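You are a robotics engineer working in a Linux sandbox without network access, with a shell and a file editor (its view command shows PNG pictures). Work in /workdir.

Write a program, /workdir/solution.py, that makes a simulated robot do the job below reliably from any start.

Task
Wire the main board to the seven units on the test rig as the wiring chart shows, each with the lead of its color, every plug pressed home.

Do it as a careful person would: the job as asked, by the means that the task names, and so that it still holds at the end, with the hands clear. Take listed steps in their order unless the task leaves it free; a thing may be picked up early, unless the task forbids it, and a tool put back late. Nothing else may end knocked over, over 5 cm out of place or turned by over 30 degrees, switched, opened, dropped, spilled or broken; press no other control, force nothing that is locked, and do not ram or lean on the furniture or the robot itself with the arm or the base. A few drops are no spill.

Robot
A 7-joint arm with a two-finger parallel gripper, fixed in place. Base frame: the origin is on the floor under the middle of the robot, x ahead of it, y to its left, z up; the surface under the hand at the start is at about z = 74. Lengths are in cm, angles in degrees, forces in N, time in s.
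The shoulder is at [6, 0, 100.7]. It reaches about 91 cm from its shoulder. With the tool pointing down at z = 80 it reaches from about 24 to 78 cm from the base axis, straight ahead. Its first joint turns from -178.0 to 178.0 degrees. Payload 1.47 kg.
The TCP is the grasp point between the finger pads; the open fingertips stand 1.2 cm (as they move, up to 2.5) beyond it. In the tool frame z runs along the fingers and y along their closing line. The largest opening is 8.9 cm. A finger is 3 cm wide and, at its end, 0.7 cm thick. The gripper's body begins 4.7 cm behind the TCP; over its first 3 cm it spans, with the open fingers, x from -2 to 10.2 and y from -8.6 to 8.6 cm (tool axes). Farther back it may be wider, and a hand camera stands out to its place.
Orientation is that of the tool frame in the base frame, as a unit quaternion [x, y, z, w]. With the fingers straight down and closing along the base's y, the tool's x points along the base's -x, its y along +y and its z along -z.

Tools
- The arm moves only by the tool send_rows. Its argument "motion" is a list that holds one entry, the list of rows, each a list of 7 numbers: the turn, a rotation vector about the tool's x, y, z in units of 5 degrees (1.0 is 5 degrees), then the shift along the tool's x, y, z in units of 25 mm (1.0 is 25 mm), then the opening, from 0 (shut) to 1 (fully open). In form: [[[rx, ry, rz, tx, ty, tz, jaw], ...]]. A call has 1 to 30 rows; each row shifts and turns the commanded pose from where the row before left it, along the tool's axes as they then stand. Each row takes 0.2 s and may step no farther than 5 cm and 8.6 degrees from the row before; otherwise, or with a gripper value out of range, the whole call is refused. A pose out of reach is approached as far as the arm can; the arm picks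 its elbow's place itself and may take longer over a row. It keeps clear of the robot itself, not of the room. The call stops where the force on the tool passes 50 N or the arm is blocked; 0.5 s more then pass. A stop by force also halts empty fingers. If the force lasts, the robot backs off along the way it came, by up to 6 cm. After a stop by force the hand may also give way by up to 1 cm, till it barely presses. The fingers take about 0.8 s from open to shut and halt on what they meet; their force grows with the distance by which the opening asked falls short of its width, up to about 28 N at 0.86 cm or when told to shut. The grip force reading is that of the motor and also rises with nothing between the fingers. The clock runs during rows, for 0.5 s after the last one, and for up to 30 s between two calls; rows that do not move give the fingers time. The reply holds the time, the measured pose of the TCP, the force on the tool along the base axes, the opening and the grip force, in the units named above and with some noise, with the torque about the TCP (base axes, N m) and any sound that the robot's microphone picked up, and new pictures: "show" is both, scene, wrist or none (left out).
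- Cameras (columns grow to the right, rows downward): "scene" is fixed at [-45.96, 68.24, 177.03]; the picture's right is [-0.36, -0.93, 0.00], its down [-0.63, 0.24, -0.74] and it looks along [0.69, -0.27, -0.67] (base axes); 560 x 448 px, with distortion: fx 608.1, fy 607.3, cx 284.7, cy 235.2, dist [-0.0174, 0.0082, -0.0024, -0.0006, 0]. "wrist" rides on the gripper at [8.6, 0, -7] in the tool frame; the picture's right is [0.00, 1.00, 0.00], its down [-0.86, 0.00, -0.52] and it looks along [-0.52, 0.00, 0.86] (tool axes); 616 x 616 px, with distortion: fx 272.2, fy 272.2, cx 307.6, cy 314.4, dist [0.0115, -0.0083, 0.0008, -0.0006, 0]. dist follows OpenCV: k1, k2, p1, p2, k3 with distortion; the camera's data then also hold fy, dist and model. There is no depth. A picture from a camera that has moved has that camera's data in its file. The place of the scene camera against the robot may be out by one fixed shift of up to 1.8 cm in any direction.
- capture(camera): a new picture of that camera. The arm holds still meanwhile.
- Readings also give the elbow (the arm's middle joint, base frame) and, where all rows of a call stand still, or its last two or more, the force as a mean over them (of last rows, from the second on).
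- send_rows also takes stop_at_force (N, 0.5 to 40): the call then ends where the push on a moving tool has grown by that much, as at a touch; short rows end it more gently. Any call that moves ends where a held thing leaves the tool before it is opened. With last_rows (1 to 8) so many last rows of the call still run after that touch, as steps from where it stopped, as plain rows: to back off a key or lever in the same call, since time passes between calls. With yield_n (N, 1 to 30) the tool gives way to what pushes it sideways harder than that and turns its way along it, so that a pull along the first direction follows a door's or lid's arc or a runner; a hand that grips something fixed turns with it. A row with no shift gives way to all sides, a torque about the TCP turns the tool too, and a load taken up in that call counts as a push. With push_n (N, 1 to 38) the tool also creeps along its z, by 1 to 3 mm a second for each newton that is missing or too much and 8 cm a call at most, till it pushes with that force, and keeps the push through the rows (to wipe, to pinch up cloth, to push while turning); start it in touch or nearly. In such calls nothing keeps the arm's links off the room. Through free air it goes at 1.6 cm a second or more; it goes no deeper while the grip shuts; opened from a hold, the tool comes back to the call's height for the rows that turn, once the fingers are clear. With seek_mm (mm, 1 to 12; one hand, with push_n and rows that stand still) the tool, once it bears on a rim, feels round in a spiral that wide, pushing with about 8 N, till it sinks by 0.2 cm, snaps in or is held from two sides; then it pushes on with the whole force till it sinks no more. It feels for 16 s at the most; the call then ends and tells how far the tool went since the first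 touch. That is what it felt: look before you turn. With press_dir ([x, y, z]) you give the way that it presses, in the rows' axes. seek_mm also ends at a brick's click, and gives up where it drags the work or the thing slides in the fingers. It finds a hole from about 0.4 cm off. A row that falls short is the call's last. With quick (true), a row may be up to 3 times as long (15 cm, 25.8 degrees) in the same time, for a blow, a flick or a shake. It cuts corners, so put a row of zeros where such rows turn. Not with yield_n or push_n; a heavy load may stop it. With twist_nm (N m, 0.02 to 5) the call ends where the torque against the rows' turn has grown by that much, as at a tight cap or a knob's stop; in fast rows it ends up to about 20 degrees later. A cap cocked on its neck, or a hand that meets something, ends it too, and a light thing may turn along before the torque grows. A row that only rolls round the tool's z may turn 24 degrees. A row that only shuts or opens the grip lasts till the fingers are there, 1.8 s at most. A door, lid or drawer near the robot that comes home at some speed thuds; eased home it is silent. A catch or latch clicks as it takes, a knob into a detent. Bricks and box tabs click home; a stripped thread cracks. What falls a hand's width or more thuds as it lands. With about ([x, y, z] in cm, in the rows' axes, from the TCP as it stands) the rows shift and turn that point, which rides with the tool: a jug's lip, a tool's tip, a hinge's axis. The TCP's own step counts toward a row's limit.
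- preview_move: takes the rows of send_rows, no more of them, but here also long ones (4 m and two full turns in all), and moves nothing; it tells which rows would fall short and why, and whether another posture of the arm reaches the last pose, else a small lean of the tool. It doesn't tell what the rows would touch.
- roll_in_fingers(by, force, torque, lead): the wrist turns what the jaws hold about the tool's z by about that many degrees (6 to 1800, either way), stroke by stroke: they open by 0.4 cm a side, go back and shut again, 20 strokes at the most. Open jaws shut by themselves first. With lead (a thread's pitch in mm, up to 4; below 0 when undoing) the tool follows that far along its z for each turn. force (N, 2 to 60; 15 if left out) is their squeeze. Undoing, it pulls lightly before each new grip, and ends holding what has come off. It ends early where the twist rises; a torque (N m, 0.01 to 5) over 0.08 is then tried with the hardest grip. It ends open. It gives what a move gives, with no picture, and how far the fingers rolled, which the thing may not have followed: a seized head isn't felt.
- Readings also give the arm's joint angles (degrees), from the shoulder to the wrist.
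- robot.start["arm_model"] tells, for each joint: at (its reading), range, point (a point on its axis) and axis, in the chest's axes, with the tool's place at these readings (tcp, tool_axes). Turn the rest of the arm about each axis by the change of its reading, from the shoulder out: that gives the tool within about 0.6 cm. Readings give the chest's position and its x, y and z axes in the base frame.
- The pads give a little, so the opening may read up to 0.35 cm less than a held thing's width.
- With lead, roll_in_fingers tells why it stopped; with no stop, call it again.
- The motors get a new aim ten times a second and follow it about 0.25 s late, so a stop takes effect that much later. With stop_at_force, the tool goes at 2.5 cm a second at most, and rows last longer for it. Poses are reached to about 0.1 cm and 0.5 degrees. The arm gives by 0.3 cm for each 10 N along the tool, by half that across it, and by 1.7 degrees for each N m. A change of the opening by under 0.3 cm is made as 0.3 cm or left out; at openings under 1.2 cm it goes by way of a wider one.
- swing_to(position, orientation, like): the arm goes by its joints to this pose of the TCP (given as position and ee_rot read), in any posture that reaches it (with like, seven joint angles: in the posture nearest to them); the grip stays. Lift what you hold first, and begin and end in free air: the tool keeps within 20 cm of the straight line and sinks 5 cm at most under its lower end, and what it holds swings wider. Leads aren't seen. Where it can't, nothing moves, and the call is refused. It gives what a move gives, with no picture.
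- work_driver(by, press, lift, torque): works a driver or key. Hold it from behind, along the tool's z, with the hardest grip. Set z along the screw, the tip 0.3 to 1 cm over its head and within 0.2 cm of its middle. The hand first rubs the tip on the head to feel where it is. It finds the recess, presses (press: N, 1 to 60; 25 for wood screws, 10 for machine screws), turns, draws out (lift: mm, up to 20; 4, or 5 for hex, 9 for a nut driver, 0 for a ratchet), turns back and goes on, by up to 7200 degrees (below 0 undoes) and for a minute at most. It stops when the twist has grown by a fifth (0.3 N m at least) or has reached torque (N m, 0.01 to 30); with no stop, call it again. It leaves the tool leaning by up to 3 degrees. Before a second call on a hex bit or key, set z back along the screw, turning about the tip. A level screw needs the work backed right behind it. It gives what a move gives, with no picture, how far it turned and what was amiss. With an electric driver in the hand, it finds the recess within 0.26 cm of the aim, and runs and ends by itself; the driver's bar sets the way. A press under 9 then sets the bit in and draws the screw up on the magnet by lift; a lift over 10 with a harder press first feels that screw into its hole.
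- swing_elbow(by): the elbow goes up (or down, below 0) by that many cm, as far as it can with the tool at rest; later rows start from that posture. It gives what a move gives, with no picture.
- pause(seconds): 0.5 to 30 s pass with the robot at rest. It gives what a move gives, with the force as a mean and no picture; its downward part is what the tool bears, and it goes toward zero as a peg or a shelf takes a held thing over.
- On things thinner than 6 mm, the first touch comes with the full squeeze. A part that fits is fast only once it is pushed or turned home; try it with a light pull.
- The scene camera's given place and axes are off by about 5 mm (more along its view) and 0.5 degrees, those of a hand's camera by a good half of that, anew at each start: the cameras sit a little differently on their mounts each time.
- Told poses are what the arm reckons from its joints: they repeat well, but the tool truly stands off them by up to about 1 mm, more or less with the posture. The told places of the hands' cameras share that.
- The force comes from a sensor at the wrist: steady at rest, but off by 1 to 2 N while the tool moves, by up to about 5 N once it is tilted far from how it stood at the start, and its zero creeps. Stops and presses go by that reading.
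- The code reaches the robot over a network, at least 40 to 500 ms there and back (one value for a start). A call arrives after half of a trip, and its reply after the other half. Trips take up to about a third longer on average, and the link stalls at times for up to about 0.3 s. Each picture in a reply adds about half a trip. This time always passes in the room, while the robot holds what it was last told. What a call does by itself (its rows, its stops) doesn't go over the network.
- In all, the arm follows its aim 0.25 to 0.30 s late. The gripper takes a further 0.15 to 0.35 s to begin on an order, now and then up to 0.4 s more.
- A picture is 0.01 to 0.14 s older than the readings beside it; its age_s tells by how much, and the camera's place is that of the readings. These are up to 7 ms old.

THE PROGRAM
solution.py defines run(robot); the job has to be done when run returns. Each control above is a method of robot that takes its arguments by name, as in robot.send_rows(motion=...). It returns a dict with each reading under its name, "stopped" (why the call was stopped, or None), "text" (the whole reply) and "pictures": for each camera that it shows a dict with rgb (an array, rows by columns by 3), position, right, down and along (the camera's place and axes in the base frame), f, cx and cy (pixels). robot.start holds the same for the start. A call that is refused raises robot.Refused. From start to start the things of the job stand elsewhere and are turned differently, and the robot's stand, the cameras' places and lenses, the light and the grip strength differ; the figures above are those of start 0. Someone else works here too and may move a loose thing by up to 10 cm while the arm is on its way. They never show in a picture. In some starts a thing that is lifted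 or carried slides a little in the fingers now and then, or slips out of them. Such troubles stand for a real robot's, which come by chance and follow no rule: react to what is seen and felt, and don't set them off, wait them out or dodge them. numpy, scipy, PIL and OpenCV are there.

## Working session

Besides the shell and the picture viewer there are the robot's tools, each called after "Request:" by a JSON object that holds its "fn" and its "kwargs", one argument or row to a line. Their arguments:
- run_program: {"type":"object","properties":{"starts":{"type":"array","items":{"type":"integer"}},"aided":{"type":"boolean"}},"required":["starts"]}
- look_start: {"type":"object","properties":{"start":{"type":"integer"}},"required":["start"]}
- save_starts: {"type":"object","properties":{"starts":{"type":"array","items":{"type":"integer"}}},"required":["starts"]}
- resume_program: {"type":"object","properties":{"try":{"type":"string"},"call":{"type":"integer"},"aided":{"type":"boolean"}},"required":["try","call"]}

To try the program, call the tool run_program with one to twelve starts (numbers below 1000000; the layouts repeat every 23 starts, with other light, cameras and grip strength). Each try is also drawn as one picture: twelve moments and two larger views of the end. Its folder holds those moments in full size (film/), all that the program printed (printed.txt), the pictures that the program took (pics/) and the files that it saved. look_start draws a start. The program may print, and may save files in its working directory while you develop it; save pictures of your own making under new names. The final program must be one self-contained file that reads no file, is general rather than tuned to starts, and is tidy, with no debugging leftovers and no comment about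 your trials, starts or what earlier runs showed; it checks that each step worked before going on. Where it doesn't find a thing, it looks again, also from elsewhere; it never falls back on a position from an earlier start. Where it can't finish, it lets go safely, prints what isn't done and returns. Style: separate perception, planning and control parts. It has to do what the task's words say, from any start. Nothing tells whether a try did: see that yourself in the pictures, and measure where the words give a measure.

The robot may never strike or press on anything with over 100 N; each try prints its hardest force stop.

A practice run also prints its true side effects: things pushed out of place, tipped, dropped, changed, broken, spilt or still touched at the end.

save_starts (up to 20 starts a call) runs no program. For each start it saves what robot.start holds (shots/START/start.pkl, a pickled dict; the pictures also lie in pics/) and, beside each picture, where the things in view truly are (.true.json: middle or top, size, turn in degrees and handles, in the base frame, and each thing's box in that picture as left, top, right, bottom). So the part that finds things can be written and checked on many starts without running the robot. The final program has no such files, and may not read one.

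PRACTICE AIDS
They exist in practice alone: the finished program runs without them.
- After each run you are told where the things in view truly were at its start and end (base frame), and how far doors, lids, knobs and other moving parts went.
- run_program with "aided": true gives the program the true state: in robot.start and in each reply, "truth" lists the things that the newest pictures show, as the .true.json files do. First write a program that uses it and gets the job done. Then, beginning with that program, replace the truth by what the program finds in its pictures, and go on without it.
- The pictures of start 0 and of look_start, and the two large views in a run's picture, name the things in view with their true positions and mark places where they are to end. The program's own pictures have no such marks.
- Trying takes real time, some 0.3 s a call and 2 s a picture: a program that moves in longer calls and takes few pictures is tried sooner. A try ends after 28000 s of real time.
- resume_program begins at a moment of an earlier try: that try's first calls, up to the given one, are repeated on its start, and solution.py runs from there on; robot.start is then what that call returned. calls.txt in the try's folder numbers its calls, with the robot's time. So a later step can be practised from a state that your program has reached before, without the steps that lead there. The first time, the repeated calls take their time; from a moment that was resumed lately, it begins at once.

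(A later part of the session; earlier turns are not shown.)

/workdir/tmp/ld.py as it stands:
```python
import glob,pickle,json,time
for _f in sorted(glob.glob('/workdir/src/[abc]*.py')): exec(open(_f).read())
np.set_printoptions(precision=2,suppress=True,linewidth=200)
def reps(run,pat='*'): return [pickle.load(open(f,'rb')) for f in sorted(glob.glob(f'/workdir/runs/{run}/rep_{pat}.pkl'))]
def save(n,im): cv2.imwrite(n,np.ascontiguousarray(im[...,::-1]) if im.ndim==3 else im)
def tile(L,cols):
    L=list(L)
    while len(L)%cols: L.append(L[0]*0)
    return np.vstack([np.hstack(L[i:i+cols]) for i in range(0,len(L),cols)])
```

```bash
cd /workdir && cat src/e_job.py
```

```text
# ---------------------------------------------------------------- control: the job

# Places on the bench, in the rig's frame, over which loose leads are looked for.
SIDES, STRIP = ((-36, 6), (36, 6)), (0, -10)
SEARCH_SPOTS = SIDES + (STRIP, (-48, -8), (48, -8), (-44, 24), (44, 24))
# A seated plug that stands this much higher than most is pressed again.
PROUD = 0.19
# How a hand that has caught on a cord tries to get free: a heading in the rig's frame to step to, and a roll.
ESCAPES = ((-90, 0), (180, 0), (0, 35), (0, 0), (-90, -70), (180, 0), (-90, 35))
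MOST_STEPS = 16

Sighting = namedtuple("Sighting", "pose crowded")


class Record:
    """What is known of one lead."""

    def __init__(self):
        self.plugs = []         # sightings of its free plugs
        self.buried = 0.0       # how much of its cord lies under others
        self.tries = 0          # steps since one of its plugs last went in or came out
        self.steps = 0          # steps in all


class Bench:
    """Looks at the bench and keeps what is known of it."""

    def __init__(self, arm, room):
        self.arm, self.room = arm, room
        self.rig, self.mount, self.leads = None, None, []
        self.seated = {}        # socket: the pose of the plug in it
        self.records = {colour: Record() for colour in (*HUES, "white")}

    def look(self):
        return View(self.arm.picture(), self.mount, self.rig)

    def view(self, target, distance, side=90, tilt=-10, rolls=(0,)):
        """A picture of a place in the rig's frame, from about the direction asked for."""
        facing = heading(self.rig.R[:, 0]) + side
        self.arm.reach_any([gaze(self.rig.out(target), distance + back, facing + aside, tilt + lean, above=15, roll=roll)]
                           for back in (0, 5) for aside in (0, 25, -25) for lean in (0, -12, 12) for roll in rolls)
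        return self.look()

    def find_rig(self, views):
        """Finds the rig and the chart roughly, in these views or else in new ones."""
        for bearing in (0, 40, -40, None):
            self.rig, score = max([(locate_board(view)) for view in views] + [(None, 0)], key=lambda item: item[1])
            if score > 0.3:
                break
            if bearing is None:
                raise Setback("the main board was not found")
            self.arm.reach_any([[gaze(above(45 * level(bearing), 0), 48, bearing, -10)]])
            views = [View(self.arm.picture(camera)) for camera in ("wrist", "scene")]
        furnish(self.room, self.rig)
        chart, score = max((locate_chart(view, self.rig) for view in views), key=lambda item: item[1])
        if score > 0.65:
            put_chart(self.room, chart, 3.0)
        else:
            self.room.put("chart", self.rig.at([0, 14, 0]).turned([1, 0, 0], 60), [-32, 0, -12], [32, 34, 0])

    def survey(self, views, aside):
        """Measures the rig and the camera's mount, and reads the chart; `aside` shifts the viewpoints."""
        self.find_rig(views)
        top = self.view([aside, 3, 3.7], 24, tilt=-12 + aside)
        self.rig, score = align_row(top, self.rig)
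        if score < 0.4:
            raise Setback("the board's sockets were not found")
        front = self.view([aside, 22, 13], 36 - abs(aside) / 2, tilt=-35)
        sides = [self.view([0, 3, 3.7], 22, side + 3 * aside, 25) for side in (0, -90)]
        self.rig, self.mount, slots, agreeing = calibrate([top] + sides, self.rig)
        if agreeing < 3:
            raise Setback("the views of the sockets disagree")
        furnish(self.room, self.rig)
        front.camera = front.told @ self.mount
        chart, score = locate_chart(front, self.rig)
        wiring, sureness = read_chart(front, chart, top, self.rig)
        if score < 0.55 or sureness < 0.2:
            raise Setback("the chart could not be read")
        put_chart(self.room, chart, 0.3)
        self.leads = [Lead(colour, FLAT_BODY if slots[board] + slots[COUNT + place] > 0 else ROUND_BODY, board, COUNT + place)
                      for board, (colour, place) in enumerate(wiring)]

    def in_the_open(self, place, view):
        """Whether a place is on the bench, off the rig, and not hidden from this view."""
        along, away, _ = self.rig.into(place)
        sight = place + np.linspace(0, 1, 40)[:, None] * (view.camera.p - place)
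        return abs(along) < 64 and -26 < away < 42 and self.room.box_gap(sight).min() > 0

    def ends(self, lead):
        """The sockets in which the lead's plugs are seated."""
        return [socket for socket in (lead.board, lead.unit) if socket in self.seated]

    def loose(self, but=None):
        return [lead for lead in self.leads if not self.ends(lead) and lead is not but]

    def scan(self, spot):
        """Updates what is known of the loose leads round a place on the bench."""
        view = self.view([*spot, 0], 39, tilt=-18)
        for lead in self.loose():
            record, others = self.records[lead.colour], self.loose(but=lead)
            seen = lying_plugs(view, lead, self.in_the_open)
            elsewhere = [plug for plug in record.plugs if np.linalg.norm(self.rig.into(plug.pose.p)[:2] - spot) > 22
                         and all(np.linalg.norm(plug.pose.p - pose.p) > 11 for pose in seen)]
            record.plugs = ([Sighting(pose, crowded(view, pose, others)) for pose in seen] + elsewhere)[:2]
            if len(seen) == 2:
                record.buried = buried_length(view, lead, seen, others)

    def search(self, lead):
        """Looks for a loose lead anew: where it was last seen, all over the bench, and on the rig."""
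        record = self.records[lead.colour]
        last = [self.rig.into(plug.pose.p)[:2] for plug in record.plugs]
        spots = sorted(SEARCH_SPOTS, key=lambda spot: np.linalg.norm(np.mean(last, axis=0) - spot) if last else spot != STRIP)
        record.plugs, record.buried = [], 0.0
        for count, spot in enumerate(dict.fromkeys([spots[0], STRIP] + spots)):
            with contextlib.suppress(Setback):
                self.scan(spot)
            if len(record.plugs) >= (1 if count else 2):
                return
        for along in (0, -14, 14):
            with contextlib.suppress(Setback):
                plug = self.inspect(lead, self.rig.out([along, 4, 3]), heading(-self.rig.R[:, 1]), lambda point: True)
                if plug is not None:
                    return record.plugs.append(Sighting(plug, False))
        raise Setback(f"the {lead.colour} lead was not found")

    def inspect(self, lead, place, side, allowed):
        """The exact pose of the lead's plug near a place, from two close views; None if there is none."""
        def possible(point, view):
            return allowed(point) and (on_rig(self.rig, point) or self.in_the_open(point, view))

        for _ in range(3):
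            way = self.arm.reach_any(stereo_ways(place, side))
            views = [self.look()]
            self.arm.move(way[1:])
            views.append(self.look())
            found = standing_plugs(views, lead, possible)
            if not found:
                side += 50
            elif np.linalg.norm(found[0].p - place) < 8:
                return found[0]
            else:
                place = found[0].p
        return None

    def loose_plug(self, lead, seen):
        """The exact pose of a loose lead's plug that was seen from afar; it may have been moved since."""
        side = heading(seen.R[:, 2]) + 30 * (self.records[lead.colour].tries % 3)
        plug = self.inspect(lead, seen.p, side, lambda point: np.linalg.norm(point - seen.p) < 12)
        if plug is None:
            raise Setback(f"the {lead.colour} plug is not where it was")
        return plug

    def free_plug(self, lead):
        """The exact pose of a half-connected lead's free plug, in front of the rig or on it; None if it isn't found."""
        record, anchor = self.records[lead.colour], self.seated[self.ends(lead)[0]]
        along = self.rig.into(anchor.p)[0]
        outward = np.sign(anchor.R[:, 0] @ self.rig.R[:, 0] + 0.3 * np.sign(along + 1))
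        spots = [(along - 14 * outward, -13, 1), (along + 12 * outward, -13, 1), (along - 9, 3, 3), (along + 9, 3, 3)]
        for place in [plug.pose.p for plug in record.plugs[:1]] + list(self.rig.out(spots)):
            with contextlib.suppress(Setback):
                plug = self.inspect(lead, place, heading(place - anchor.p) + 40 * (record.tries % 3),
                                    lambda point: 2.5 < np.linalg.norm(point - anchor.p) < 32)
                if plug is not None:
                    record.plugs = [Sighting(plug, False)]
                    return plug
        record.plugs = []
        return None

    def clutter(self, lead):
        """The room in detail, with the other leads' loose plugs in it."""
        room = in_detail(self.room, self.rig)
        for other in self.loose(but=lead):
            for index, plug in enumerate(self.records[other.colour].plugs):
                put_plug(room, (other.colour, index), other, plug.pose)
        return room

    def tail(self, lead, plug):
        """Where a loose lead's other plug is."""
        others = [other.pose.p for other in self.records[lead.colour].plugs if np.linalg.norm(other.pose.p - plug.p) > 11]
        return others[0] if others else plug.out([0, 0, -28])

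    def enter(self, lead, socket, plug):
        self.seated[socket] = plug
        put_plug(self.room, socket, lead, plug)
        if len(self.ends(lead)) == 2:
            put_arch(self.arm.planner.arches, self.rig, lead)
        self.records[lead.colour].plugs, self.records[lead.colour].tries = [], 0

    def strike(self, lead, socket):
        del self.seated[socket], self.room.boxes[socket]
        self.records[lead.colour].plugs, self.records[lead.colour].tries = [], 0

    def check(self):
        """Looks at the seated plugs. Those that have come out are struck off; those that stand proud are returned."""
        views = []
        for along, distance, tilt in ((-11, 24, -56), (0, 24, -56), (11, 24, -56), (8, 30, -12), (-8, 30, -12)):
            with contextlib.suppress(Setback):
                views.append(self.view([along, 2.5, 5], distance, tilt=tilt, rolls=(0, 180, 90, -90)))
        if len(views) < 2:
            raise Setback("the plugs could not be checked")
        mouths = [(index, slot) for view in views for index, _, slot in spot_mouths(view, self.rig, 0.2)]
        heights = []
        for lead in self.leads:
            for socket in self.ends(lead):
                pose, quality = fit_seated(views, lead, self.seated[socket])
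                least = 0.0 if lead.colour != "white" else 0.08 if socket >= COUNT else -1.0
                if quality < least or (socket, lead.body is FLAT_BODY) in mouths:
                    self.strike(lead, socket)
                else:
                    heights.append((pose.p[2] - self.seated[socket].p[2], lead, socket))
        usual = np.median([0] + [height for height, _, _ in heights])
        return [(lead, socket) for height, lead, socket in heights if height > usual + PROUD]


class Hand:
    """Takes, carries, plugs in and lets go of one plug at a time."""

    def __init__(self, arm, bench):
        self.arm, self.bench = arm, bench
        self.grip = None        # while a plug is in the fingers
        self.trail = []         # the tool's poses since it took the plug off the bench

    def plans(self, lead, plug, manner, ways_for):
        """Grips on a plug, each with a whole tool path that the arm can follow, the safest first."""
        candidates = grips(lead, plug, manner, self.bench.clutter(lead))[:10]
        for reserve, grip in itertools.product((1.5, 0.4), candidates):
            tool = grip.plug @ grip.hold
            if not len(self.arm.planner.starts(self.arm.q, [tool.moved(8 * UP), tool], reserve)):
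                continue
            for way in itertools.islice(ways_for(grip), 5):
                path = [tool.moved(8 * UP), tool] + tool_path(grip, way)
                if len(self.arm.planner.starts(self.arm.q, [raised(tool)] + path, reserve)):
                    yield grip, path, reserve

    def take(self, lead, plug, manner, ways_for):
        """Takes a free plug in a grip and posture that suit one of the ways; tells whether there are any."""
        for grip, path, reserve in itertools.islice(self.plans(lead, plug, manner, ways_for), 4):
            self.arm.opening = grip.opening
            if self.arm.reach(path, reserve):
                self.grasp(lead, grip)
                return True
        return False

    def grasp(self, lead, grip):
        """Closes in on a free plug, following it if it has shifted, and shuts the fingers on it."""
        def followed():
            seen = follow_plug(self.bench.look(), lead, grip.plug, grip.width)
            if on_rig(self.bench.rig, grip.plug.p):
                return grip
            if seen is None:
                raise Setback(f"the {lead.colour} plug is not where it was")
            return grip._replace(plug=seen)

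        self.arm.move([(grip.plug @ grip.hold).moved(2.4 * UP)], step=2.0)
        grip = followed()
        if self.arm.feel(grip.plug @ grip.hold, 0.5, 8):
            raise Setback(f"something is in the way of the {lead.colour} plug")
        grip = followed()
        offset = (grip.plug @ grip.hold).inverse() @ self.arm.pose
        if np.linalg.norm(offset.p) > 0.2 or angle_between(offset.R, np.eye(3)) > 6:
            self.arm.move([grip.plug @ grip.hold])
        self.arm.jaws(0)
        self.confirm(lead, grip, 0.17)
        self.trail = [self.arm.pose]

    def take_seated(self, lead, socket, ways_for):
        """Takes hold of a plug in its socket, in a grip and posture that suit one of the ways."""
        for grip in seated_grips(self.bench.rig, lead, socket, self.bench.room):
            tool, self.arm.opening = grip.plug @ grip.hold, grip.opening
            if any(self.arm.reach([tool.at([0, 0, -6]), tool] + tool_path(grip, way)) for way in ways_for(grip)):
                if self.arm.feel(tool, 0.5, 8):
                    self.draw_back()
                    self.arm.rise()
                    continue
                self.arm.clasp(grip.width)
                return self.confirm(lead, grip, 0.7)
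        raise Setback(f"the arm finds no grip on the seated {lead.colour} plug")

    def confirm(self, lead, grip, tolerance):
        """Makes sure that the fingers have shut on the plug as meant."""
        if not -0.17 < self.arm.width - grip.width < tolerance:
            raise Setback(f"the fingers did not close squarely on the {lead.colour} plug")
        self.grip = squared(grip, self.arm.pose)

    def carry(self, ways):
        """Takes the held plug along a way that the arm can follow, to just over its end, and returns that end."""
        ways = list(ways)
        for reserve, way in itertools.product((0.0, -1.5), ways):
            path = tool_path(self.grip, way)
            if self.arm.can_follow(path, reserve):
                poses = subdivide(self.arm.pose, path[:len(way) - 1], 2.2, 7.0)
                try:
                    self.arm.move(poses)
                finally:
                    if self.trail:
                        self.trail += poses[:np.argmin([apart(pose, self.arm.pose) for pose in poses]) + 1]
                if not self.holding():
                    raise Setback("the plug slipped from the fingers")
                return way[-1]
        raise Setback("the arm finds no way on with the plug")

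    def holding(self):
        return self.grip is not None and self.arm.width > self.grip.width - 0.25

    def peck(self, seat, tool):
        """Tries the held plug's pin on the socket till it sinks in and is fast; tells whether it snapped home."""
        tip, clear = self.grip.hold.into(PIN_TIP), UP * (self.arm.pose.p[2] - tool.p[2])
        for offset in pecks():
            aim = tool.moved(seat.R[:, :2] @ offset)
            self.arm.move([self.arm.pose.moved(UP * (aim.p + clear - self.arm.pose.p)), aim.moved(clear)])
            heard = len(self.arm.sounds)
            sunk = self.arm.press(tip, aim.out(tip), seat.R[:, 0])
            if "snap" in self.arm.sounds[heard:]:
                return True
            if sunk > 0.4 and self.arm.holds_fast():
                return False
            if sunk > 0.3 or not self.holding():
                break
        raise Setback("the plug did not go into its socket")

    def insert(self, seat, seated=False):
        """Puts the held plug into its socket.

        One that is in but not home is drawn out again, and its pin sweeps away any cord that lies under it."""
        arm, tool, room = self.arm, pressing_pose(seat, self.grip), in_detail(self.bench.room, self.bench.rig)
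        over = tool.moved(UP * (PIN_LENGTH + 1.0))
        for again in (seated, True, True):
            if again:
                arm.move([arm.pose.moved(UP * (over.p - arm.pose.p)), over], step=0.4)
            else:
                arm.move([*winding(seat, self.grip, room, np.linspace(8.0, 2.0, 21)), over], step=2.5)
            arm.feel(tool.moved(UP * 0.3), 0.16, 3)
            touch = max(arm.pose.p[2] - tool.p[2], PIN_LENGTH - 0.1)
            arm.move([tool.moved(UP * (touch + 0.3))])
            if again:
                arm.move([*winding(seat, self.grip, room, touch + np.r_[np.full(9, 0.22), np.linspace(0.5, 1.5, 8)]),
                          tool.moved(UP * (touch + 0.3))], step=1.0)
            if self.peck(seat, tool):
                return

    def reseat(self, lead, socket):
        """Takes a plug that is not home in its socket and puts it in anew."""
        self.take_seated(lead, socket, lambda grip: [[grip.plug]])
        self.insert(self.grip.plug, seated=True)
        self.let_go()

    def let_go(self):
        """Leaves a plug that stands upright."""
        self.arm.jaws(self.arm.width + 0.8)
        self.grip, self.trail = None, []
        self.draw_back()
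        self.arm.rise()

    def among_cords(self):
        tool = self.arm.pose
        return bool(self.bench.seated) and on_rig(self.bench.rig, tool.p) and tool.p[2] < BENCH_Z + 14 and tool.R[2, 2] < -0.6

    def draw_back(self, height=CORD_HEIGHT):
        """Draws the hand out from among the cords. Where it catches on one, it eases off and steps aside."""
        arm = self.arm
        arm.move([arm.pose.at([0, 0, -4])], step=1.5)
        lowest = arm.pose.p[2]
        for side, roll in ESCAPES:
            if not arm.feel(withdrawal(arm.pose, height)[0], 0.3, 3.5):
                break
            aside = self.bench.rig.R @ level(side)
            arm.move([arm.pose.at([0, 0, np.clip(arm.pose.p[2] - lowest, 0.5, 3)])], step=1.0)
            if arm.feel(arm.pose.moved(4 * aside).turned(UP, roll), 0.3, 3.5):
                arm.move([arm.pose.moved(-0.8 * aside)])

    def set_down(self, tool):
        """Lowers the held plug onto the bench, lets go and lifts the hand."""
        self.arm.feel(tool, 0.5, 4)
        if upright(tool @ self.grip.hold.inverse()):
            return self.let_go()
        self.arm.jaws(self.arm.width + 1.6)
        self.grip, self.trail = None, []
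        self.arm.move([self.arm.pose.moved(3 * UP), raised(self.arm.pose.moved(3 * UP))], step=3.0)

    def recover(self):
        """After a setback: a held plug goes back where it came from, and the hand goes up."""
        with contextlib.suppress(Setback):
            if self.holding() and self.trail:
                if len(self.trail) > 1:
                    self.arm.move([self.arm.pose.moved(2 * UP)], step=1.0)
                    if self.among_cords():
                        self.draw_back(min(CORD_HEIGHT, self.trail[-1].p[2] - BENCH_Z))
                    self.arm.move(self.trail[:0:-1])
                return self.set_down(self.trail[0])
        with contextlib.suppress(Setback):
            if self.holding() and self.arm.pose.p[2] > BENCH_Z + 10:
                self.arm.feel(Pose(above(self.arm.pose.p, 3), self.arm.pose.R), 0.5, 4)
        with contextlib.suppress(Setback):
            if self.arm.opening < self.arm.width:
                self.arm.jaws(max(self.arm.width + 1.0, 2.4))
            self.grip, self.trail = None, []
            self.arm.move([self.arm.pose.moved(1.5 * UP)], step=1.0)
            if self.among_cords():
                self.draw_back()
            self.arm.rise()


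class Job:
    """Surveys the rig and connects the leads one by one."""

    def __init__(self, robot):
        self.start_views = [View(picture) for picture in robot.start["pictures"].values()]
        self.room = Room()
        self.arm = Arm(robot, self.room)
        self.bench = Bench(self.arm, self.room)
        self.hand = Hand(self.arm, self.bench)

    def plug_in(self, lead, socket, ways_for):
        seat = self.hand.carry(ways_for(self.hand.grip))
        self.hand.insert(seat)
        self.bench.enter(lead, socket, seat)
        self.hand.let_go()

    def lay_down(self, lead, ways_for):
        """Lays the held plug down in front of the rig, from where it is easy to take."""
        end = self.hand.carry(ways_for(self.hand.grip))
        self.hand.set_down(end @ self.hand.grip.hold)
        self.bench.records[lead.colour].plugs = [Sighting(end, False)]

    def connect_board(self, lead):
        """Plugs a loose lead into the board, or lays it out first where neither plug can go there directly."""
        bench, record = self.bench, self.bench.records[lead.colour]
        if record.tries or not record.plugs:
            bench.search(lead)

        def lifted(grip):
            return hoist(bench.rig, grip.plug, bench.tail(lead, grip.plug))

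        def to_board(grip):
            return ways_to_board(bench.rig, lead, grip, lifted(grip), self.room, record.tries < 3)

        def to_bench(grip):
            return ways_to_bench(bench.rig, lead, grip, lifted(grip))

        plugs = sorted(record.plugs, key=lambda plug: (plug.crowded, (-1) ** (record.tries // 2) * -plug.pose.R[:, 2] @ plug.pose.p))
        options = [(plug, to_plug_in(plug.pose), to_board) for plug in plugs
                   if record.tries % 3 < 2 and not (plug.crowded and record.tries % 3 == 0)]
        options += [(plug, to_carry(plug.crowded), to_bench) for plug in plugs]
        for plug, manner, ways_for in options:
            if any(self.hand.plans(lead, plug.pose, manner, ways_for)):
                if self.hand.take(lead, bench.loose_plug(lead, plug.pose), manner, ways_for):
                    return self.plug_in(lead, lead.board, to_board) if ways_for is to_board else self.lay_down(lead, to_bench)
        raise Setback(f"no plug of the {lead.colour} lead can be taken")

    def connect_other_end(self, lead, anchor):
        """Takes a half-connected lead's free plug to its socket, or else to a better place, or else starts over."""
        bench, tries = self.bench, self.bench.records[lead.colour].tries
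        socket = lead.board + lead.unit - anchor

        def across(grip):
            return ways_across(bench.rig, lead, grip, anchor, socket, self.room, tries < 3)

        def aside(grip):
            return ways_aside(bench.rig, lead, grip, anchor)

        plug = bench.free_plug(lead) if tries % 8 < 7 else None
        if plug is not None:
            if tries % 3 < 2 and self.hand.take(lead, plug, to_plug_in(plug), across):
                return self.plug_in(lead, socket, across)
            if self.hand.take(lead, plug, to_carry(tries % 2), aside):
                return self.lay_down(lead, aside)
        if tries < 2:
            raise Setback(f"the free {lead.colour} plug cannot be taken")
        self.start_over(lead, anchor)

    def start_over(self, lead, socket):
        """Pulls a half-connected lead out again and lays it out in front of the rig."""
        def to_bench(grip):
            return ways_to_bench(self.bench.rig, lead, grip, hoist(self.bench.rig, grip.plug, grip.plug.p))

        self.hand.take_seated(lead, socket, to_bench)
        self.bench.strike(lead, socket)
        self.lay_down(lead, to_bench)

    def next_lead(self):
        """A half-connected lead first, then one that lies in the way; the row is filled from its middle outward."""
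        bench = self.bench
        filled = {socket for socket in bench.seated if socket < COUNT}

        def order(lead):
            record = bench.records[lead.colour]
            astray = any(abs(bench.rig.into(plug.pose.p)[0]) < 19 for plug in record.plugs)
            gap = bool(filled) and not filled & {lead.board - 1, lead.board + 1}
            hindered = record.buried > 0.25 or all(plug.crowded for plug in record.plugs)
            return not bench.ends(lead), record.tries // 4, not astray, gap, abs(lead.board - COUNT // 2) + 1.2 * hindered

        return min((lead for lead in self.unfinished() if bench.records[lead.colour].steps < MOST_STEPS),
                   key=order, default=None)

    def unfinished(self):
        return [lead for lead in self.bench.leads if len(self.bench.ends(lead)) < 2]

    @contextlib.contextmanager
    def attempt(self, subject):
        """Runs a step; after a setback the hand lets go safely."""
        try:
            yield
        except (Setback, np.linalg.LinAlgError) as setback:
            print(f"{subject}: {setback}")
            self.hand.recover()

    def connect_all(self):
        bench, stale = self.bench, set(SIDES)
        while (lead := self.next_lead()) is not None:
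            record, ends, heard = bench.records[lead.colour], bench.ends(lead), len(self.arm.sounds)
            if stale and not ends:
                with self.attempt("bench"):
                    bench.scan(stale.pop())
                continue
            places = [bench.rig.into(plug.pose.p)[0] for plug in record.plugs] if not ends else []
            stale |= {side for side in SIDES if any(abs(along - side[0]) < 18 for along in places)}
            with self.attempt(f"{lead.colour} lead"):
                self.connect_other_end(lead, ends[0]) if ends else self.connect_board(lead)
            record.steps += 1
            record.tries += ends == bench.ends(lead)
            if "pop" in self.arm.sounds[heard:]:
                with self.attempt("check"):
                    bench.check()

    def finish(self):
        """Connects all leads, then checks and mends till every plug is home; returns the plugs that are not."""
        proud = []
        for _ in range(4):
            for lead, socket in sorted(proud, key=lambda item: -item[1]):
                with self.attempt(f"{lead.colour} plug"):
                    self.hand.reseat(lead, socket)
            self.connect_all()
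            with self.attempt("check"):
                proud = self.bench.check()
                if not proud and self.next_lead() is None:
                    break
        return proud

    def work(self):
        for aside in (0, 5, -5, 9):
            with self.attempt("rig"):
                self.bench.survey(self.start_views if aside in (0, 5) else [], aside)
                break
        else:
            return print("Not done: no lead is connected.")
        for lead, socket in self.finish():
            print(f"Not sure: a {lead.colour} plug may not be quite home.")
        for lead in self.unfinished():
            print(f"Not done: the {lead.colour} lead from J{lead.board + 1}.")


def run(robot):
    Job(robot).work()
```

```bash
cd /workdir && cat tmp/dev.py tmp/fake.py; cat tmp/lg.sh tmp/ev.py tmp/t10.py; ls runs | tail -30
```

```text
# ---- practice instrumentation (never part of the final file)
import pickle as _pk, time as _time
np.set_printoptions(precision=2,suppress=True,linewidth=220)
_S=dict(t=0,truth=[],job=None,n=0,call=0,press=None)
def _ypr(R):
    z=R[:,2]; y=heading(z); p=-np.degrees(np.arcsin(z[2])); r=heading((plug_axes(y,p).T@R)[:,0]); return np.array([y,p,r]).round(0)
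def _pl(P):
    r=_S['job'].bench.rig; P=r.inverse()@P; return f'{P.p.round(1)} {_ypr(P.R)}'
def _log(*a):
    s=f"[{_S['call']} {_S['t']:.0f}s] "+' '.join(str(x) for x in a)
    open('log.txt','a').write(s+'\n')
def _truth(colour,P):
    c=[t for t in _S['truth'] if t['name']==colour+' plug']
    if not c: return ''
    t=min(c,key=lambda t:np.linalg.norm(t['centre']-P.p)); y=_ypr(P.R)
    return f"| err {P.into(t['centre'])} dpitch {90-t['tilt']-y[1]:.0f}"
_CAP=1900
class _Over(BaseException): pass
class _Rob:
    def __init__(s,r): s.r=r; s.start=r.start; s.Refused=r.Refused
    def __getattr__(s,n):
        def f(**k):
            if n=='preview_move':
                rep=s.r.preview_move(**k)
                if 'short' in rep['text']: _log('  preview',rep['text'][:150])
                return rep
            _S['call']+=1
            if _S['t']>_CAP: raise _Over()
            try: rep=getattr(s.r,n)(**k)
            except s.r.Refused as e:
                _log('REFUSED',n,str(e)[:150],np.round(k.get('like',[]))); _S['call']-=1; raise
            _S['t']=rep.get('time',_S['t']); _S['last']=rep
            if rep.get('truth') is not None and rep.get('pictures'): _S['truth']=rep['truth']
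            if n=='capture':
                _S['n']+=1; p=dict(rep['pictures'][k['camera']]); p['rgb']=cv2.imencode('.png',p['rgb'])[1]
                j=_S['job']; b=j.bench; _pk.dump(dict(pic=p,truth=rep.get('truth'),mount=b.mount and tuple(b.mount),rig=b.rig and tuple(b.rig),tool=tuple(j.arm.pose),
                    seated={k:tuple(v) for k,v in b.seated.items()},grip=j.hand.grip and (tuple(j.hand.grip.hold),j.hand.grip.width)),open(f"v{_S['call']:03d}.pkl",'wb'))
            elif n=='swing_to':
                off=np.abs(np.array(rep['joint angles'])-k['like']).max().round()
                if off>12 or rep.get('stopped'): _log('  swing',np.round(k['like']),'off',off,rep.get('stopped'))
            if _S['press'] is not None and 'mean force' in rep: _S['press'].append((rep['position'][2],rep['mean force'][2],(rep.get('heard') or '')+('r%+.0f'%(5*k['motion'][0][0][1]) if abs(k['motion'][0][0][1])>.01 else '')))
            elif 'out of reach' in rep['text']: _log('  SHORT',rep['text'].split('out of reach')[1][30:170])
            elif (rep.get('stopped') and 'stop_at_force' not in k) or rep.get('heard'):
                _log('  >',(rep.get('stopped') or '')[:110],'heard',rep.get('heard'),'F',rep.get('ft_force'),'w',rep.get('width'))
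            return rep
        return f
def _wrap(cls,name,pre=None,post=None):
    g=getattr(cls,name)
    def f(self,*a,**k):
        if pre: pre(self,*a,**k)
        try: r=g(self,*a,**k)
        except Setback as e:
            _S['press']=None
            if not getattr(e,'_l',0): e._l=1; _log('SETBACK',name,str(e)[:200],'w',_S['job'].arm.width,'q',_S['job'].arm.q.round())
            raise
        if post: post(self,r,*a,**k)
        return r
    setattr(cls,name,f)
def _gr(g): return f'lean {np.degrees(np.arctan2(g.hold.R[2,2],-g.hold.R[0,2])):.0f} w {g.width:.1f} open {g.opening:.1f} tipx {g.hold.out([-1.5,0,FINGER_REACH])[0]:.2f}'
def _inhand(self):
    if 'truth' in _S['last'] or _LOOK: self.bench.look(); return _truth(_S['lead'].colour,self.arm.pose@self.grip.hold.inverse())
    return ''
_LOOK=True
def _pressed(s,r,tip,aim,*a,**k):
    P=_S['press']; _S['press']=None; z0=aim[2]-(s.pose.R@tip)[2]; _log('   press',' '.join(f'{z-z0:.2f}/{f-P[0][1]:.0f}{h}' for z,f,h in P[1:-1]))
_wrap(Bench,'survey',post=lambda s,r,*a:_log('rig',s.rig.p,round(heading(s.rig.R[:,0]),1),'mount',s.mount.p,np.degrees(rotvec(s.mount.R)),'grip',_S['last'].get('gripper_force'),''.join(f'{l.colour[0]}{l.unit-7}{"f" if l.body is FLAT_BODY else ""} ' for l in s.leads)))
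_wrap(Bench,'scan',post=lambda s,r,spot:_log('scan',spot,' '.join(l.colour+':'+''.join('(%.0f,%.0f%s)'%(*s.rig.into(p.pose.p)[:2],'c'*int(p.crowded)) for p in s.records[l.colour].plugs)+(f'b{s.records[l.colour].buried:.1f}' if s.records[l.colour].buried>.05 else '') for l in s.loose() if any(np.linalg.norm(s.rig.into(p.pose.p)[:2]-spot)<30 for p in s.records[l.colour].plugs))))
_wrap(Bench,'inspect',post=lambda s,r,lead,*a:_log('  inspect',lead.colour,*((_pl(r),f'h {hover(lead,r):.1f}',_truth(lead.colour,r)) if r else ('NONE',s.rig.into(a[0]).round()))))
_wrap(Bench,'search'); _wrap(Bench,'check',pre=lambda s:_S.update(fits=[]),post=lambda s,r:_log('check',' '.join(_S['fits']),'| proud',[k for _,k in r],'out',[k for k in range(14) if k not in s.seated]))
_fs=fit_seated
def fit_seated(views,lead,seat):
    P,q=_fs(views,lead,seat); k=np.argmin(np.linalg.norm(_S['job'].bench.rig.out(SOCKETS)-seat.p,axis=1))
    t=[t for t in _S['truth'] if t['name']==lead.colour+' plug' and np.linalg.norm(t['centre']-seat.p)<1.5]
    _S['fits'].append(f"{lead.colour[:2]}{'JU'[k//7]} q{q:.1f} h{P.p[2]-seat.p[2]:.2f}"+(f"({t[0]['centre'][2]-74-SOCKETS[k,2]-1.2+1e-6:.1f}/{t[0]['tilt']})" if t else '')); return P,q
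_wrap(Hand,'take',post=lambda s,r,*a:r or _log('  no grip'))
_wrap(Hand,'take_seated',post=lambda s,r,lead,k,w:_log('  took seated',lead.colour,k,_gr(s.grip),'side',round(attitude(s.bench.rig.inverse()@s.grip.plug)[0]),'width',s.arm.width))
_wrap(Arm,'feel',post=lambda s,r,g,st,f:r and (f>5 or f==3.5) and _log('  FELT' if f>5 else '  HOOK',_S['job'].bench.rig.into(s.pose.p).round(1),(s.pose.p-g.p),_S['job'].bench.rig.R.T@_S['last']['ft_force']))
_wrap(Arm,'clasp',pre=lambda s,w:_S.update(p0=s.pose),post=lambda s,r,w:_log('  clasp moved',_S['p0'].into(s.pose.p),np.degrees(rotvec(_S['p0'].R.T@s.pose.R)).round(1),_S['last']['ft_force']))
_wrap(Hand,'grasp',post=lambda s,r,lead,g:_log('  grasped',_gr(s.grip),'width',s.arm.width,'N',_S['last'].get('gripper_force'),_truth(lead.colour,s.grip.plug)))
_wrap(Hand,'carry',post=lambda s,r,w:_log('  carried side',round(attitude(s.bench.rig.inverse()@r)[0]),'w',s.arm.width,_inhand(s)))
_wrap(Arm,'press',pre=lambda *a,**k:_S.update(press=[]),post=_pressed)
_wrap(Arm,'holds_fast',post=lambda s,r:_log('   holds',r))
_wrap(Hand,'peck',post=lambda s,r,seat,t:_log('  HOME' if r else '  IN','off',seat.into((s.arm.pose@s.grip.hold.inverse()).out([0,0,2.1]))-[0,0,2.1]))
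for _n in ('connect_board','connect_other_end','start_over','lay_down'): _wrap(Job,_n,pre=lambda s,lead,*a,_n=_n:(_S.update(lead=lead),_log('==',_n,lead.colour)))
def run(robot):
    job=Job(_Rob(robot)); _S['job']=job; t=_time.process_time()
    try: job.work()
    except _Over: print('time cap')
    finally:
        _log('end',sorted(job.bench.seated),'sounds',job.arm.sounds,'cpu',round(_time.process_time()-t)); print('seated',len(job.bench.seated),'time',_S['t'])
import sys,glob,pickle,json,time
for _f in sorted(glob.glob('/workdir/src/[a-e]*.py')): exec(open(_f).read())
np.set_printoptions(precision=1,suppress=True,linewidth=220)
W=[('blue',0,0,1),('red',0,1,0),('purple',1,2,4),('yellow',0,3,3),('white',1,4,2),('green',1,5,6),('orange',0,6,5)]
LEADS=[Lead(c,FLAT_BODY if f else ROUND_BODY,j,7+u) for c,f,j,u in W]
class Fake:
    class Refused(Exception): pass
    def __init__(s,st): s.start=st; s.k=Kinematics(st); s.q=np.array(st['joint angles']); s.t=0; s.w=8.9; s.nsw=0; s.maxq4=0
    def pose(s): p,R=s.k.forward(s.q[None])[:2]; return Pose(p[0],R[0])
    def rep(s):
        P=s.pose(); return {'position':P.p,'ee_rot':Rotation.from_matrix(P.R).as_quat(),'joint angles':s.q,'ft_force':np.zeros(3),'width':s.w,'stopped':None,'heard':'snap','text':''}
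    def preview_move(s,motion): return {'text':''}
    def send_rows(s,motion,**k):
        P=s.pose()
        for r in motion[0]:
            P=P@Pose(np.array(r[3:6])*2.5,from_rotvec(np.radians(np.array(r[:3])*5))); s.q=s.k.inverse(P,s.q[None],4)[0][0]; s.t+=.2
        s.t+=.8; s.w=max(r[6]*8.9,s.grip); return s.rep()
    def swing_to(s,position,orientation,like):
        s.t+=1.3+np.abs(s.q-like).max()/55; s.q=np.array(like); s.nsw+=1; s.maxq4=max(s.maxq4,like[3]); return s.rep()
def layout(k,rng):
    st=pickle.load(open(f'/workdir/shots/{k}/start.pkl','rb')); v=View(st['pictures']['scene']); rig,_=locate_board(v); ch,sc=locate_chart(v,rig)
    t=json.load(open(glob.glob(f'/workdir/shots/{k}/pics/*scene*.true.json')[0])); t=t if isinstance(t,list) else t.get('things',t)
    loose={}
    for l in LEADS:
        P=[np.array(x['centre']) for x in t if x['name']==l.colour+' plug']
        if len(P)<2:
            u=-rng.uniform(28,48); v0=rng.uniform(-17,2); P=[rig.out([u,v0,.7]),rig.out([u+rng.normal(0,3),v0+28.4,.7])]
        loose[l.colour]=[Pose(a,plug_axes(heading(a-b)+rng.normal(0,6))) for a,b in (P,P[::-1])]
    return st,rig,ch,loose
def survey(s,*a):
    s.rig=T[1]; furnish(s.room,s.rig); put_chart(s.room,T[2],3.0)
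    s.view([0, 3, 3.7], 24, tilt=-12); s.view([0, 22, 13], 36, tilt=-35); [s.view([0, 3, 3.7], 22, side, 25) for side in (0, -90)]
    put_chart(s.room,T[2],.3); s.leads=LEADS
    for c,P in T[3].items(): s.records[c].plugs=[Sighting(p,False) for p in P]
def scan(s,spot):
    s.view([*spot,0],39,tilt=-18)
    for c,P in T[3].items(): s.records[c].plugs=[Sighting(p,False) for p in P]
def inspect(s,lead,place,side,reach):
    way=s.arm.reach_any(stereo_ways(place,side)); s.arm.move(way[1:])
    if lead.board in s.seated:
        place=s.rig.out(np.r_[s.rig.into(place)[:2],1])
        r=rng; pitch=r.uniform(0,30); P=Pose(place+[r.normal(0,1.5),r.normal(0,1.5),0],plug_axes(heading(place-s.seated[lead.board].p)+r.normal(0,20),pitch,r.uniform(0,180) if pitch>12 else 90*r.integers(2)))
        return P.moved(-UP*hover(lead,P))
    P=min(T[3][lead.colour],key=lambda p:np.linalg.norm(p.p-place)); return P.moved(-UP*hover(lead,P))
Bench.survey,Bench.scan,Bench.inspect=survey,scan,inspect
_shut,_carry=Hand.confirm,Hand.carry
def shut(s,lead,grip,t): f.grip=s.arm.width=grip.width; s.lead=lead; _shut(s,lead,grip,t)
def carry(s,ways):
    e=_carry(s,ways); l=s.lead; grip=s.grip
    if e.p[2]<77: T[3][l.colour]=[e.moved([0,0,-.15]),e.at([0,0,-28]).turned([1,0,0],180).moved([0,0,-.15])]
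    out.append(f"{l.colour[:3]}{'B' if l.board in s.bench.seated else 'A' if e.p[2]>77 else 'R'}:{np.degrees(np.arctan2(grip.hold.R[2,2],-grip.hold.R[0,2])):.0f}/{wrap(attitude(s.bench.rig.inverse()@e)[0]):.0f}"); return e
Hand.confirm,Hand.carry=shut,carry
follow_plug=lambda v,l,p,w:p
Bench.look=lambda s:None
spot_mouths=lambda *a:[]
fit_seated=lambda v,l,seat:(seat.moved(UP*(rng.random()<.15)),1)
_ts=Hand.take_seated
def ts(s,lead,k,w): _ts(s,lead,k,w); g=s.grip; out.append(f"P{k}:{np.degrees(np.arctan2(g.hold.R[2,2],-g.hold.R[0,2])):.0f}/{wrap(attitude(s.bench.rig.inverse()@g.plug)[0]):.0f}")
Hand.take_seated=ts
_lg=Bench.view
def lg(s,t,d,*a,**k):
    _lg(s,t,d,*a,**k)
    if 'rolls' in k and k['tilt']<-40 and 0: c=s.rig.inverse()@s.arm.pose; out.extend([f"{c.out(CAMERA).round()}{c.R[2,0]:.1f}",'|'])
Bench.view=lg
if __name__=='__main__':
  for k in map(int,sys.argv[1:]):
    rng=np.random.default_rng(k); T=layout(k%12,rng); f=Fake(T[0]); f.grip=0; j=Job(f); t=time.time(); out=[]
    try: j.work()
    except Setback as e: print('!!',e)
    print(k,'seated',len(j.bench.seated),f'sim {f.t:.0f} real {time.time()-t:.0f} swings {f.nsw} q4 {f.maxq4:.0f}',' '.join(out),flush=True)
#!/bin/bash
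# lg.sh RUN FROM TO : compact log between call numbers
awk -v a=$2 -v b=$3 '{n=substr($1,2)+0; if(n>=a&&n<=b) print}' /workdir/runs/$1/log.txt | sed -E 's/ [0-9]+s\]//; s/^\[//; s/ +/ /g; s/\[ /[/g; s/ q \[.*//; s/ \| err/ e/; s/dpitch/dp/; s/width/W/; s/N 2[0-9.]+//; s/connect_//' | cut -c1-${4:-170}
import re,sys,glob
for run in sys.argv[1:]:
    out=[];cur='';np_=0;last=None;rock=''
    for l in open(f'/workdir/runs/{run}/log.txt'):
        if not l.startswith('[') or '] ' not in l: continue
        n=l[1:].split()[0]; t=l.split('] ',1)[1].strip(); e=None
        if t.startswith('== '):
            _,k,c=t.split()
            if k.startswith('connect'): cur=c[:2]+('A' if 'board' in k else 'B'); np_=0; side=''; rock=''
            else: e={'lay_down':'lay','start_over':'OVER'}[k]
        elif t.startswith('grasped'): lean=t.split()[2]
        elif t.startswith('carried'): side=f'{lean}/{(int(t.split()[2])+180)%360-180}'
        elif t.startswith('press'): np_+=1; rock='r'*t.count('r-4')
        elif t.startswith('HOME'): out.append(f'{cur}:{side}'+(f'x{np_}' if np_>1 else '')+rock)
        elif t.startswith('IN'): e=f'IN({side},x{np_})'
        elif t.startswith('SETBACK'): e='!'+re.sub(r'.*(not found|squarely|in the way|left the tool|not where|no way on|not go|slipped|limit at \d+|short|no grip|no pose|can be taken|cannot be taken).*',r'\1',t).replace(' ','_')[:20]
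        elif t.startswith('>') and ('heard pop' in t or 'thud' in t): e=re.search(r'heard ([a-z, ]+) F',t)[1].replace(' ','').upper()
        elif t.startswith('HOOK'): e='HOOK'
        elif t.startswith('no grip'): e='nogrip'
        elif t.startswith('SHORT'): e='SHORT'
        elif t.startswith('preview'): e='pv'
        elif t.startswith('took'): e='P'+t.split()[3]; cur=''
        elif 'NONE' in t: e='none'
        if e and (cur,e)!=last: out.append(f'{n}.{cur}{e}')
        if e: last=(cur,e)
    print(run[4:],' '.join(out))
exec(open('/workdir/tmp/ld.py').read())
W=[('blue',0,0,1),('red',0,1,0),('purple',1,2,4),('yellow',0,3,3),('white',1,4,2),('green',1,5,6),('orange',0,6,5)]
LEADS={c:Lead(c,FLAT_BODY if f else ROUND_BODY,j,7+u) for c,f,j,u in W}
def overlay(view,lead,pose,h=2.9,size=240):
    c=view.project(pose.p); s=view.scale(pose.p)*h; k=size/(2*s)
    M=np.array([[k,0,size/2-k*c[0]],[0,k,size/2-k*c[1]]]); im=cv2.warpAffine(view.rgb,M,(size,size),flags=cv2.INTER_CUBIC)
    C=np.array(list(itertools.product((-1,1),repeat=3))); P=view.project(pose.out(C*lead.body))@M[:,:2].T+M[:,2]
    for i,j in itertools.combinations(range(8),2):
        if abs(C[i]-C[j]).sum()==2: cv2.line(im,tuple(P[i].round().astype(int).tolist()),tuple(P[j].round().astype(int).tolist()),(0,255,255),1)
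    P=view.project(pose.out([[0,0,1.2],[0,0,2.2]]))@M[:,:2].T+M[:,2]; cv2.line(im,*[tuple(p.round().astype(int).tolist()) for p in P],(255,0,255),1)
    return im
def ypr(R):
    z=R[:,2]; y=heading(z); p=-np.degrees(np.arcsin(z[2])); r=heading((plug_axes(y,p).T@R)[:,0]); return np.array([y,p,r]).round(1)
def loadv(run,n):
    d=pickle.load(open(f'/workdir/runs/{run}/v{n:03d}.pkl','rb')); p=d['pic']; p['rgb']=cv2.imdecode(p['rgb'],1)
    v=View(p,d['mount'] and Pose(*d['mount']),d['rig'] and Pose(*d['rig'])); v.truth=d['truth'] or []; v.rig=d['rig'] and Pose(*d['rig']); v.tool=Pose(*d['tool']); return v
def vs(run): return sorted(int(f.split('/v')[-1][:-4]) for f in glob.glob(f'/workdir/runs/{run}/v*.pkl'))
def layer_ov(view,lead,pose,size=240):
    import copy; v=copy.copy(view); L=view.layers(lead.colour); v.rgb=(np.dstack([L[...,0],L[...,0],np.maximum(L[...,0],L[...,1])])*255).astype(np.uint8); return overlay(v,lead,pose,size=size)
014_start1
015_start0
015_start1
015_start10
015_start11
015_start2
015_start3
015_start4
015_start5
015_start6
015_start7
015_start8
015_start9
016_start0
017_start0
017_start1
017_start8
018_start4
019_start0
019_start1
019_start10
019_start11
019_start2
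019_start3
019_start4
019_start5
019_start6
019_start7
019_start8
019_start9
```

```bash
cd /workdir && python tmp/ev.py 019_start{0,1,2,3,4,5,6,7,8,9,10,11}; grep -h -A3 "connect_other_end green" runs/019_start*/log.txt | grep inspect | cut -c1-120 | head -40
```

```text
start0 puA:68/-180x4r puB:69/0 129.yeAlay yeA:68/0r yeB:63/-90 whA:68/0 whB:61/-180x2rr 311.grAlay grA:68/0 368.grBnogrip 377.grBlay 388.grBnogrip 397.grBlay grB:62/-180x2 reA:68/-180r reB:60/-90 blA:68/-180 blB:54/-90 orA:62/0 orB:53/-90 729.P13 752.P6 777.P4 800.P0
start1 puA:68/-180 puB:54/-90 99.yeAlay yeA:68/0 yeB:65/-90r 199.whA!in_the_way whA:68/0 whB:60/-180x2rrr grA:68/0 grB:61/-90 383.orAlay orA:68/-60 orB:68/-90 reA:68/-180 reB:63/-90r blA:68/-180r blB:52/-90 643.P13 653.HOOK 682.P10 692.HOOK 714.POP 725.P6 746.P1 785.P4 820.whB!squarely 842.whBnone
start2 yeA:56/-180rr yeB:57/-90r puA:68/-180 puB:54/-90 179.whAlay whA:62/0 whB:68/-180rrrr reA:68/-180 reB:49/-90 grA:68/0x2r 403.grB!left_the_tool 418.grB!no_way_on 440.grBnone 452.grBlay grB:61/0 blA:67/-180 blB:54/-90 611.orAIN(68/0,x1) 626.P6 orB:55/-90 718.P10 739.P8 760.P7 783.P3 818.P9 841.P6 878.P9 901.P6
start3 whA:56/0 whB:58/-180 101.yeAlay yeA:68/-180 yeB:61/-90 193.grAlay grA:68/0 248.grBnogrip 257.grBlay 268.grBnogrip 274.grBlay 350.grB!not_go grB:56/-180 415.puAlay puA:68/-180 puB:60/-90 reA:68/-180 reB:59/-90r 588.blAlay blA:68/-180 blB:55/-90 orA:62/0 orB:57/-90rrrr 787.P12 809.P8 832.P7 854.P1
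start4 puA:68/-180 puB:59/0 97.yeAlay yeA:62/0 yeB:65/-90x2rr whA:50/0 whB:60/-180 278.grAlay grA:68/0x2r 356.grB!not_where grB:74/0 reA:68/-180 reB:58/-90 orA:56/0 orB:61/-90 blA:68/-180 600.blB!left_the_tool blB:53/-60x2 674.P5 698.P4 719.P1 740.P0
start5 puA:68/-180x4r puB:58/-90r 131.yeAlay yeA:68/0 yeB:66/-90 whA:62/0 whB:58/-180x2rr reA:68/-180r 338.reBpv reB:57/-90r 392.grAlay grA:68/0 448.grBnogrip 454.grBlay 465.grBnogrip 473.grBlay 579.grB!not_go 581.grBPOP,THUD 618.yeBnone 665.yeB!cannot_be_taken 688.yeBnone 738.yeB!cannot_be_taken 755.yeBnone 807.yeBOVER 819.P3 819.lay 820.POP,POP,POP,POP,POP 860.grB!in_the_way 877.grB!not_where 899.grBOVER 908.P5 908.lay 909.POP 934.yeAnogrip 945.yeA!squarely puA:68/0 1066.puBIN(53/-90,x1) 1081.P11
start6 whA:62/0 whB:56/-180r 95.yeAlay 119.yeA!left_the_tool 137.yeAlay yeA:68/-180 yeB:53/-90 217.grAnogrip 229.grAlay grA:56/0 284.grBnogrip 290.grBlay 314.grBnone grB:53/-90 365.puAlay puA:68/-180 puB:68/0x3 reA:68/-180 reB:63/-90r blA:68/-180 blB:54/-60 orA:68/0 orB:50/-90 708.P12 732.P8 757.P5 780.P0 814.P12
start7 puA:68/-180 puB:53/-90 103.yeAlay yeA:68/-90 163.yeBnone yeB:59/-90 whA:62/0r whB:57/-180r grA:68/0 grB:56/-90 orA:68/0 orB:54/-90r 437.reAlay reA:62/-180 reB:64/-90 blA:68/-180 603.blBIN(61/-90,x1) 617.P8
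start8 puA:68/-180 puB:54/-90 105.yeAlay yeA:68/0 yeB:65/-90r whA:62/0 whB:56/-180 278.grAlay grA:68/0 334.grBnogrip 340.grBlay 349.grBnogrip 355.grBlay grB:63/-180 reA:68/-180 reB:65/-90r blA:68/-180 blB:62/-90 orA:68/0 orB:54/-90 662.P12 686.P9 711.P2 731.P1
start9 puA:68/-180 puB:54/-90x2 113.yeAlay yeA:62/0 yeB:65/-90r 211.whAlay whA:68/0 whB:68/-180 grA:68/0 grB:58/-90 380.reAlay reA:62/-180 reB:65/-90 blA:68/-180 blB:50/-90 orA:68/0 orB:61/-90 645.P12 668.P11 691.P8 702.HOOK 727.P3
start10 32.yeAlay 57.yeA!left_the_tool 74.yeAlay puA:68/-180x4 231.puB!not_go puB:61/-90r 288.reAlay reA:68/-180rrrr reB:57/-60 blA:68/-180x4r blB:55/-90x4r whA:50/0x3 563.whBnogrip 572.whBlay 583.whBnogrip 592.whBlay whB:65/-180x4r grA:68/0x5 766.grB!squarely 777.grBnogrip 783.grBlay 802.grB!squarely 812.grBnogrip 821.grBlay 838.grB!no_way_on 851.grBlay 860.grBnogrip 866.grB!squarely 872.grBOVER 884.P5 884.lay 885.POP 916.grAnogrip 924.grA!not_where
start11 puA:68/-180 puB:53/-90 102.yeAlay yeA:68/0 yeB:64/-90r 196.whAlay whA:68/0 whB:68/-180x3 307.reAlay reA:68/-180 reB:65/-90 blA:68/-180 476.blBIN(61/-90,x1) 491.P8 grA:68/0 578.grB!squarely 582.grBSHORT 584.grB!short 585.grBSHORT 585.grB!short 586.grBSHORT 586.grB!short 587.grBSHORT 587.grB!short 588.grBSHORT 588.grB!short 588.grB!cannot_be_taken 589.grBSHORT 590.grB!short 591.grBSHORT 591.grB!short 592.grBSHORT 592.grB!short 614.grBlay grB:65/-180r orA:68/0 orB:58/-90 758.P8 780.P7 805.P4 829.P0 870.P8
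[368 706s]   inspect green [-11.2 -12.1   1.1] [-128.   28.  179.] h 0.0 
[388 746s]   inspect green [  0.1 -14.1   1.4] [ -63.   35. -154.] h 0.0 
[407 782s]   inspect green [ 14.  -14.2   0.9] [ -32.   10. -168.] h 0.0 
[425 813s]   inspect green [  0.  -14.5   1.1] [ -75.   28. -175.] h 0.0 
[339 714s]   inspect green [ -4.3 -12.5   1.4] [ -66.   25. -107.] h 0.0 
[757 1504s]   inspect green [ -5.9 -13.8   1.6] [-117.   41.  178.] h 0.0 
[777 1541s]   inspect green [ -6.3 -16.5   0.9] [-103.    9.  174.] h 0.0 
[793 1575s]   inspect green [ 13.8 -13.6   0.8] [-20.   5. 174.] h 0.0 
[812 1615s]   inspect green [ 13.6 -13.9   0.6] [-24.  -0.   0.] h 0.0 
[831 1651s]   inspect green [ -0.4 -14.9   1. ] [ -72.   16. -176.] h 0.0 
[845 1677s]   inspect green [ -0.2 -15.1   1. ] [-72.  18. 175.] h 0.0 
[860 1703s]   inspect green [ 13.8 -13.7   1. ] [-24.   8. 169.] h 0.0 
[568 1008s]   inspect green [ -4.3 -12.7   1.5] [-74.  29.  45.] h 0.0 
[625 1114s]   inspect green [ 13.5 -13.7   0.8] [-20.   9. 177.] h 0.0 
[393 711s]   inspect green [-10.4 -11.6   0.9] [-113.   17.    1.] h 0.0 
[409 735s]   inspect green [-11.2 -13.    0.9] [-130.   12.    3.] h 0.0 
[440 791s]   inspect green NONE [-11. -13.   1.]
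[446 798s]   inspect green [-11.2 -13.1   1. ] [-131.   16.    5.] h 0.0 
[461 822s]   inspect green [  0.2 -13.9   1.1] [-64.  13.  14.] h 0.0 
[248 476s]   inspect green [-10.  -11.2   1.6] [-127.   43. -178.] h 0.0 
[268 514s]   inspect green [ -0.1 -14.1   1.4] [ -70.   35. -166.] h 0.0 
[284 540s]   inspect green [ 13.9 -14.1   0.9] [-32.   8. 174.] h 0.0 
[304 574s]   inspect green [ -0.1 -15.8   1. ] [ -87.   13. -168.] h 0.0 
[368 685s]   inspect green [ 2.5 -8.5  1.1] [  28.   17. -165.] h 0.0 
[350 683s]   inspect green [ -8.  -12.2   2.2] [-92.  85.  34.] h 0.0 
[367 719s]   inspect green [-10.6 -14.5   1.5] [-124.   40.    6.] h 0.0 
[448 798s]   inspect green [-11.6 -12.    1.1] [-133.   26.  179.] h 0.0 
[465 829s]   inspect green [  0.3 -13.8   1.4] [ -64.   36. -171.] h 0.0 
[483 855s]   inspect green [ 13.8 -14.4   1.1] [ -31.    6. -152.] h 0.0 
[505 888s]   inspect green [ -0.2 -14.8   1.1] [-86.  27. 180.] h 0.0 
[853 1444s]   inspect green [ -5.6 -10.9   1.1] [-127.   22.  170.] h 0.0 
[871 1480s]   inspect green [ -5.5 -11.    1.8] [65. 50. 93.] h 0.0 
[888 1512s]   inspect green [ -5.1 -10.9   2. ] [112.  60. 130.] h 0.0 
[284 514s]   inspect green [-11.7 -11.5   1. ] [-129.   19.  174.] h 0.0 
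[314 564s]   inspect green NONE [  0. -14.   1.]
[321 574s]   inspect green [ -0.4 -14.3   1. ] [-64.   6. -95.] h 0.0 
[315 609s]   inspect green [ -4.4 -12.5   1.2] [-72.  15. -90.] h 0.0 
[334 642s]   inspect green [-12.  -11.8   1. ] [-134.   23.   -1.] h 0.0 
[349 667s]   inspect green [  0.2 -14.3   1.3] [ -64.   36. -164.] h 0.0 
[365 692s]   inspect green [ 13.6 -14.2   1. ] [-30.   6.  27.] h 0.0 
```

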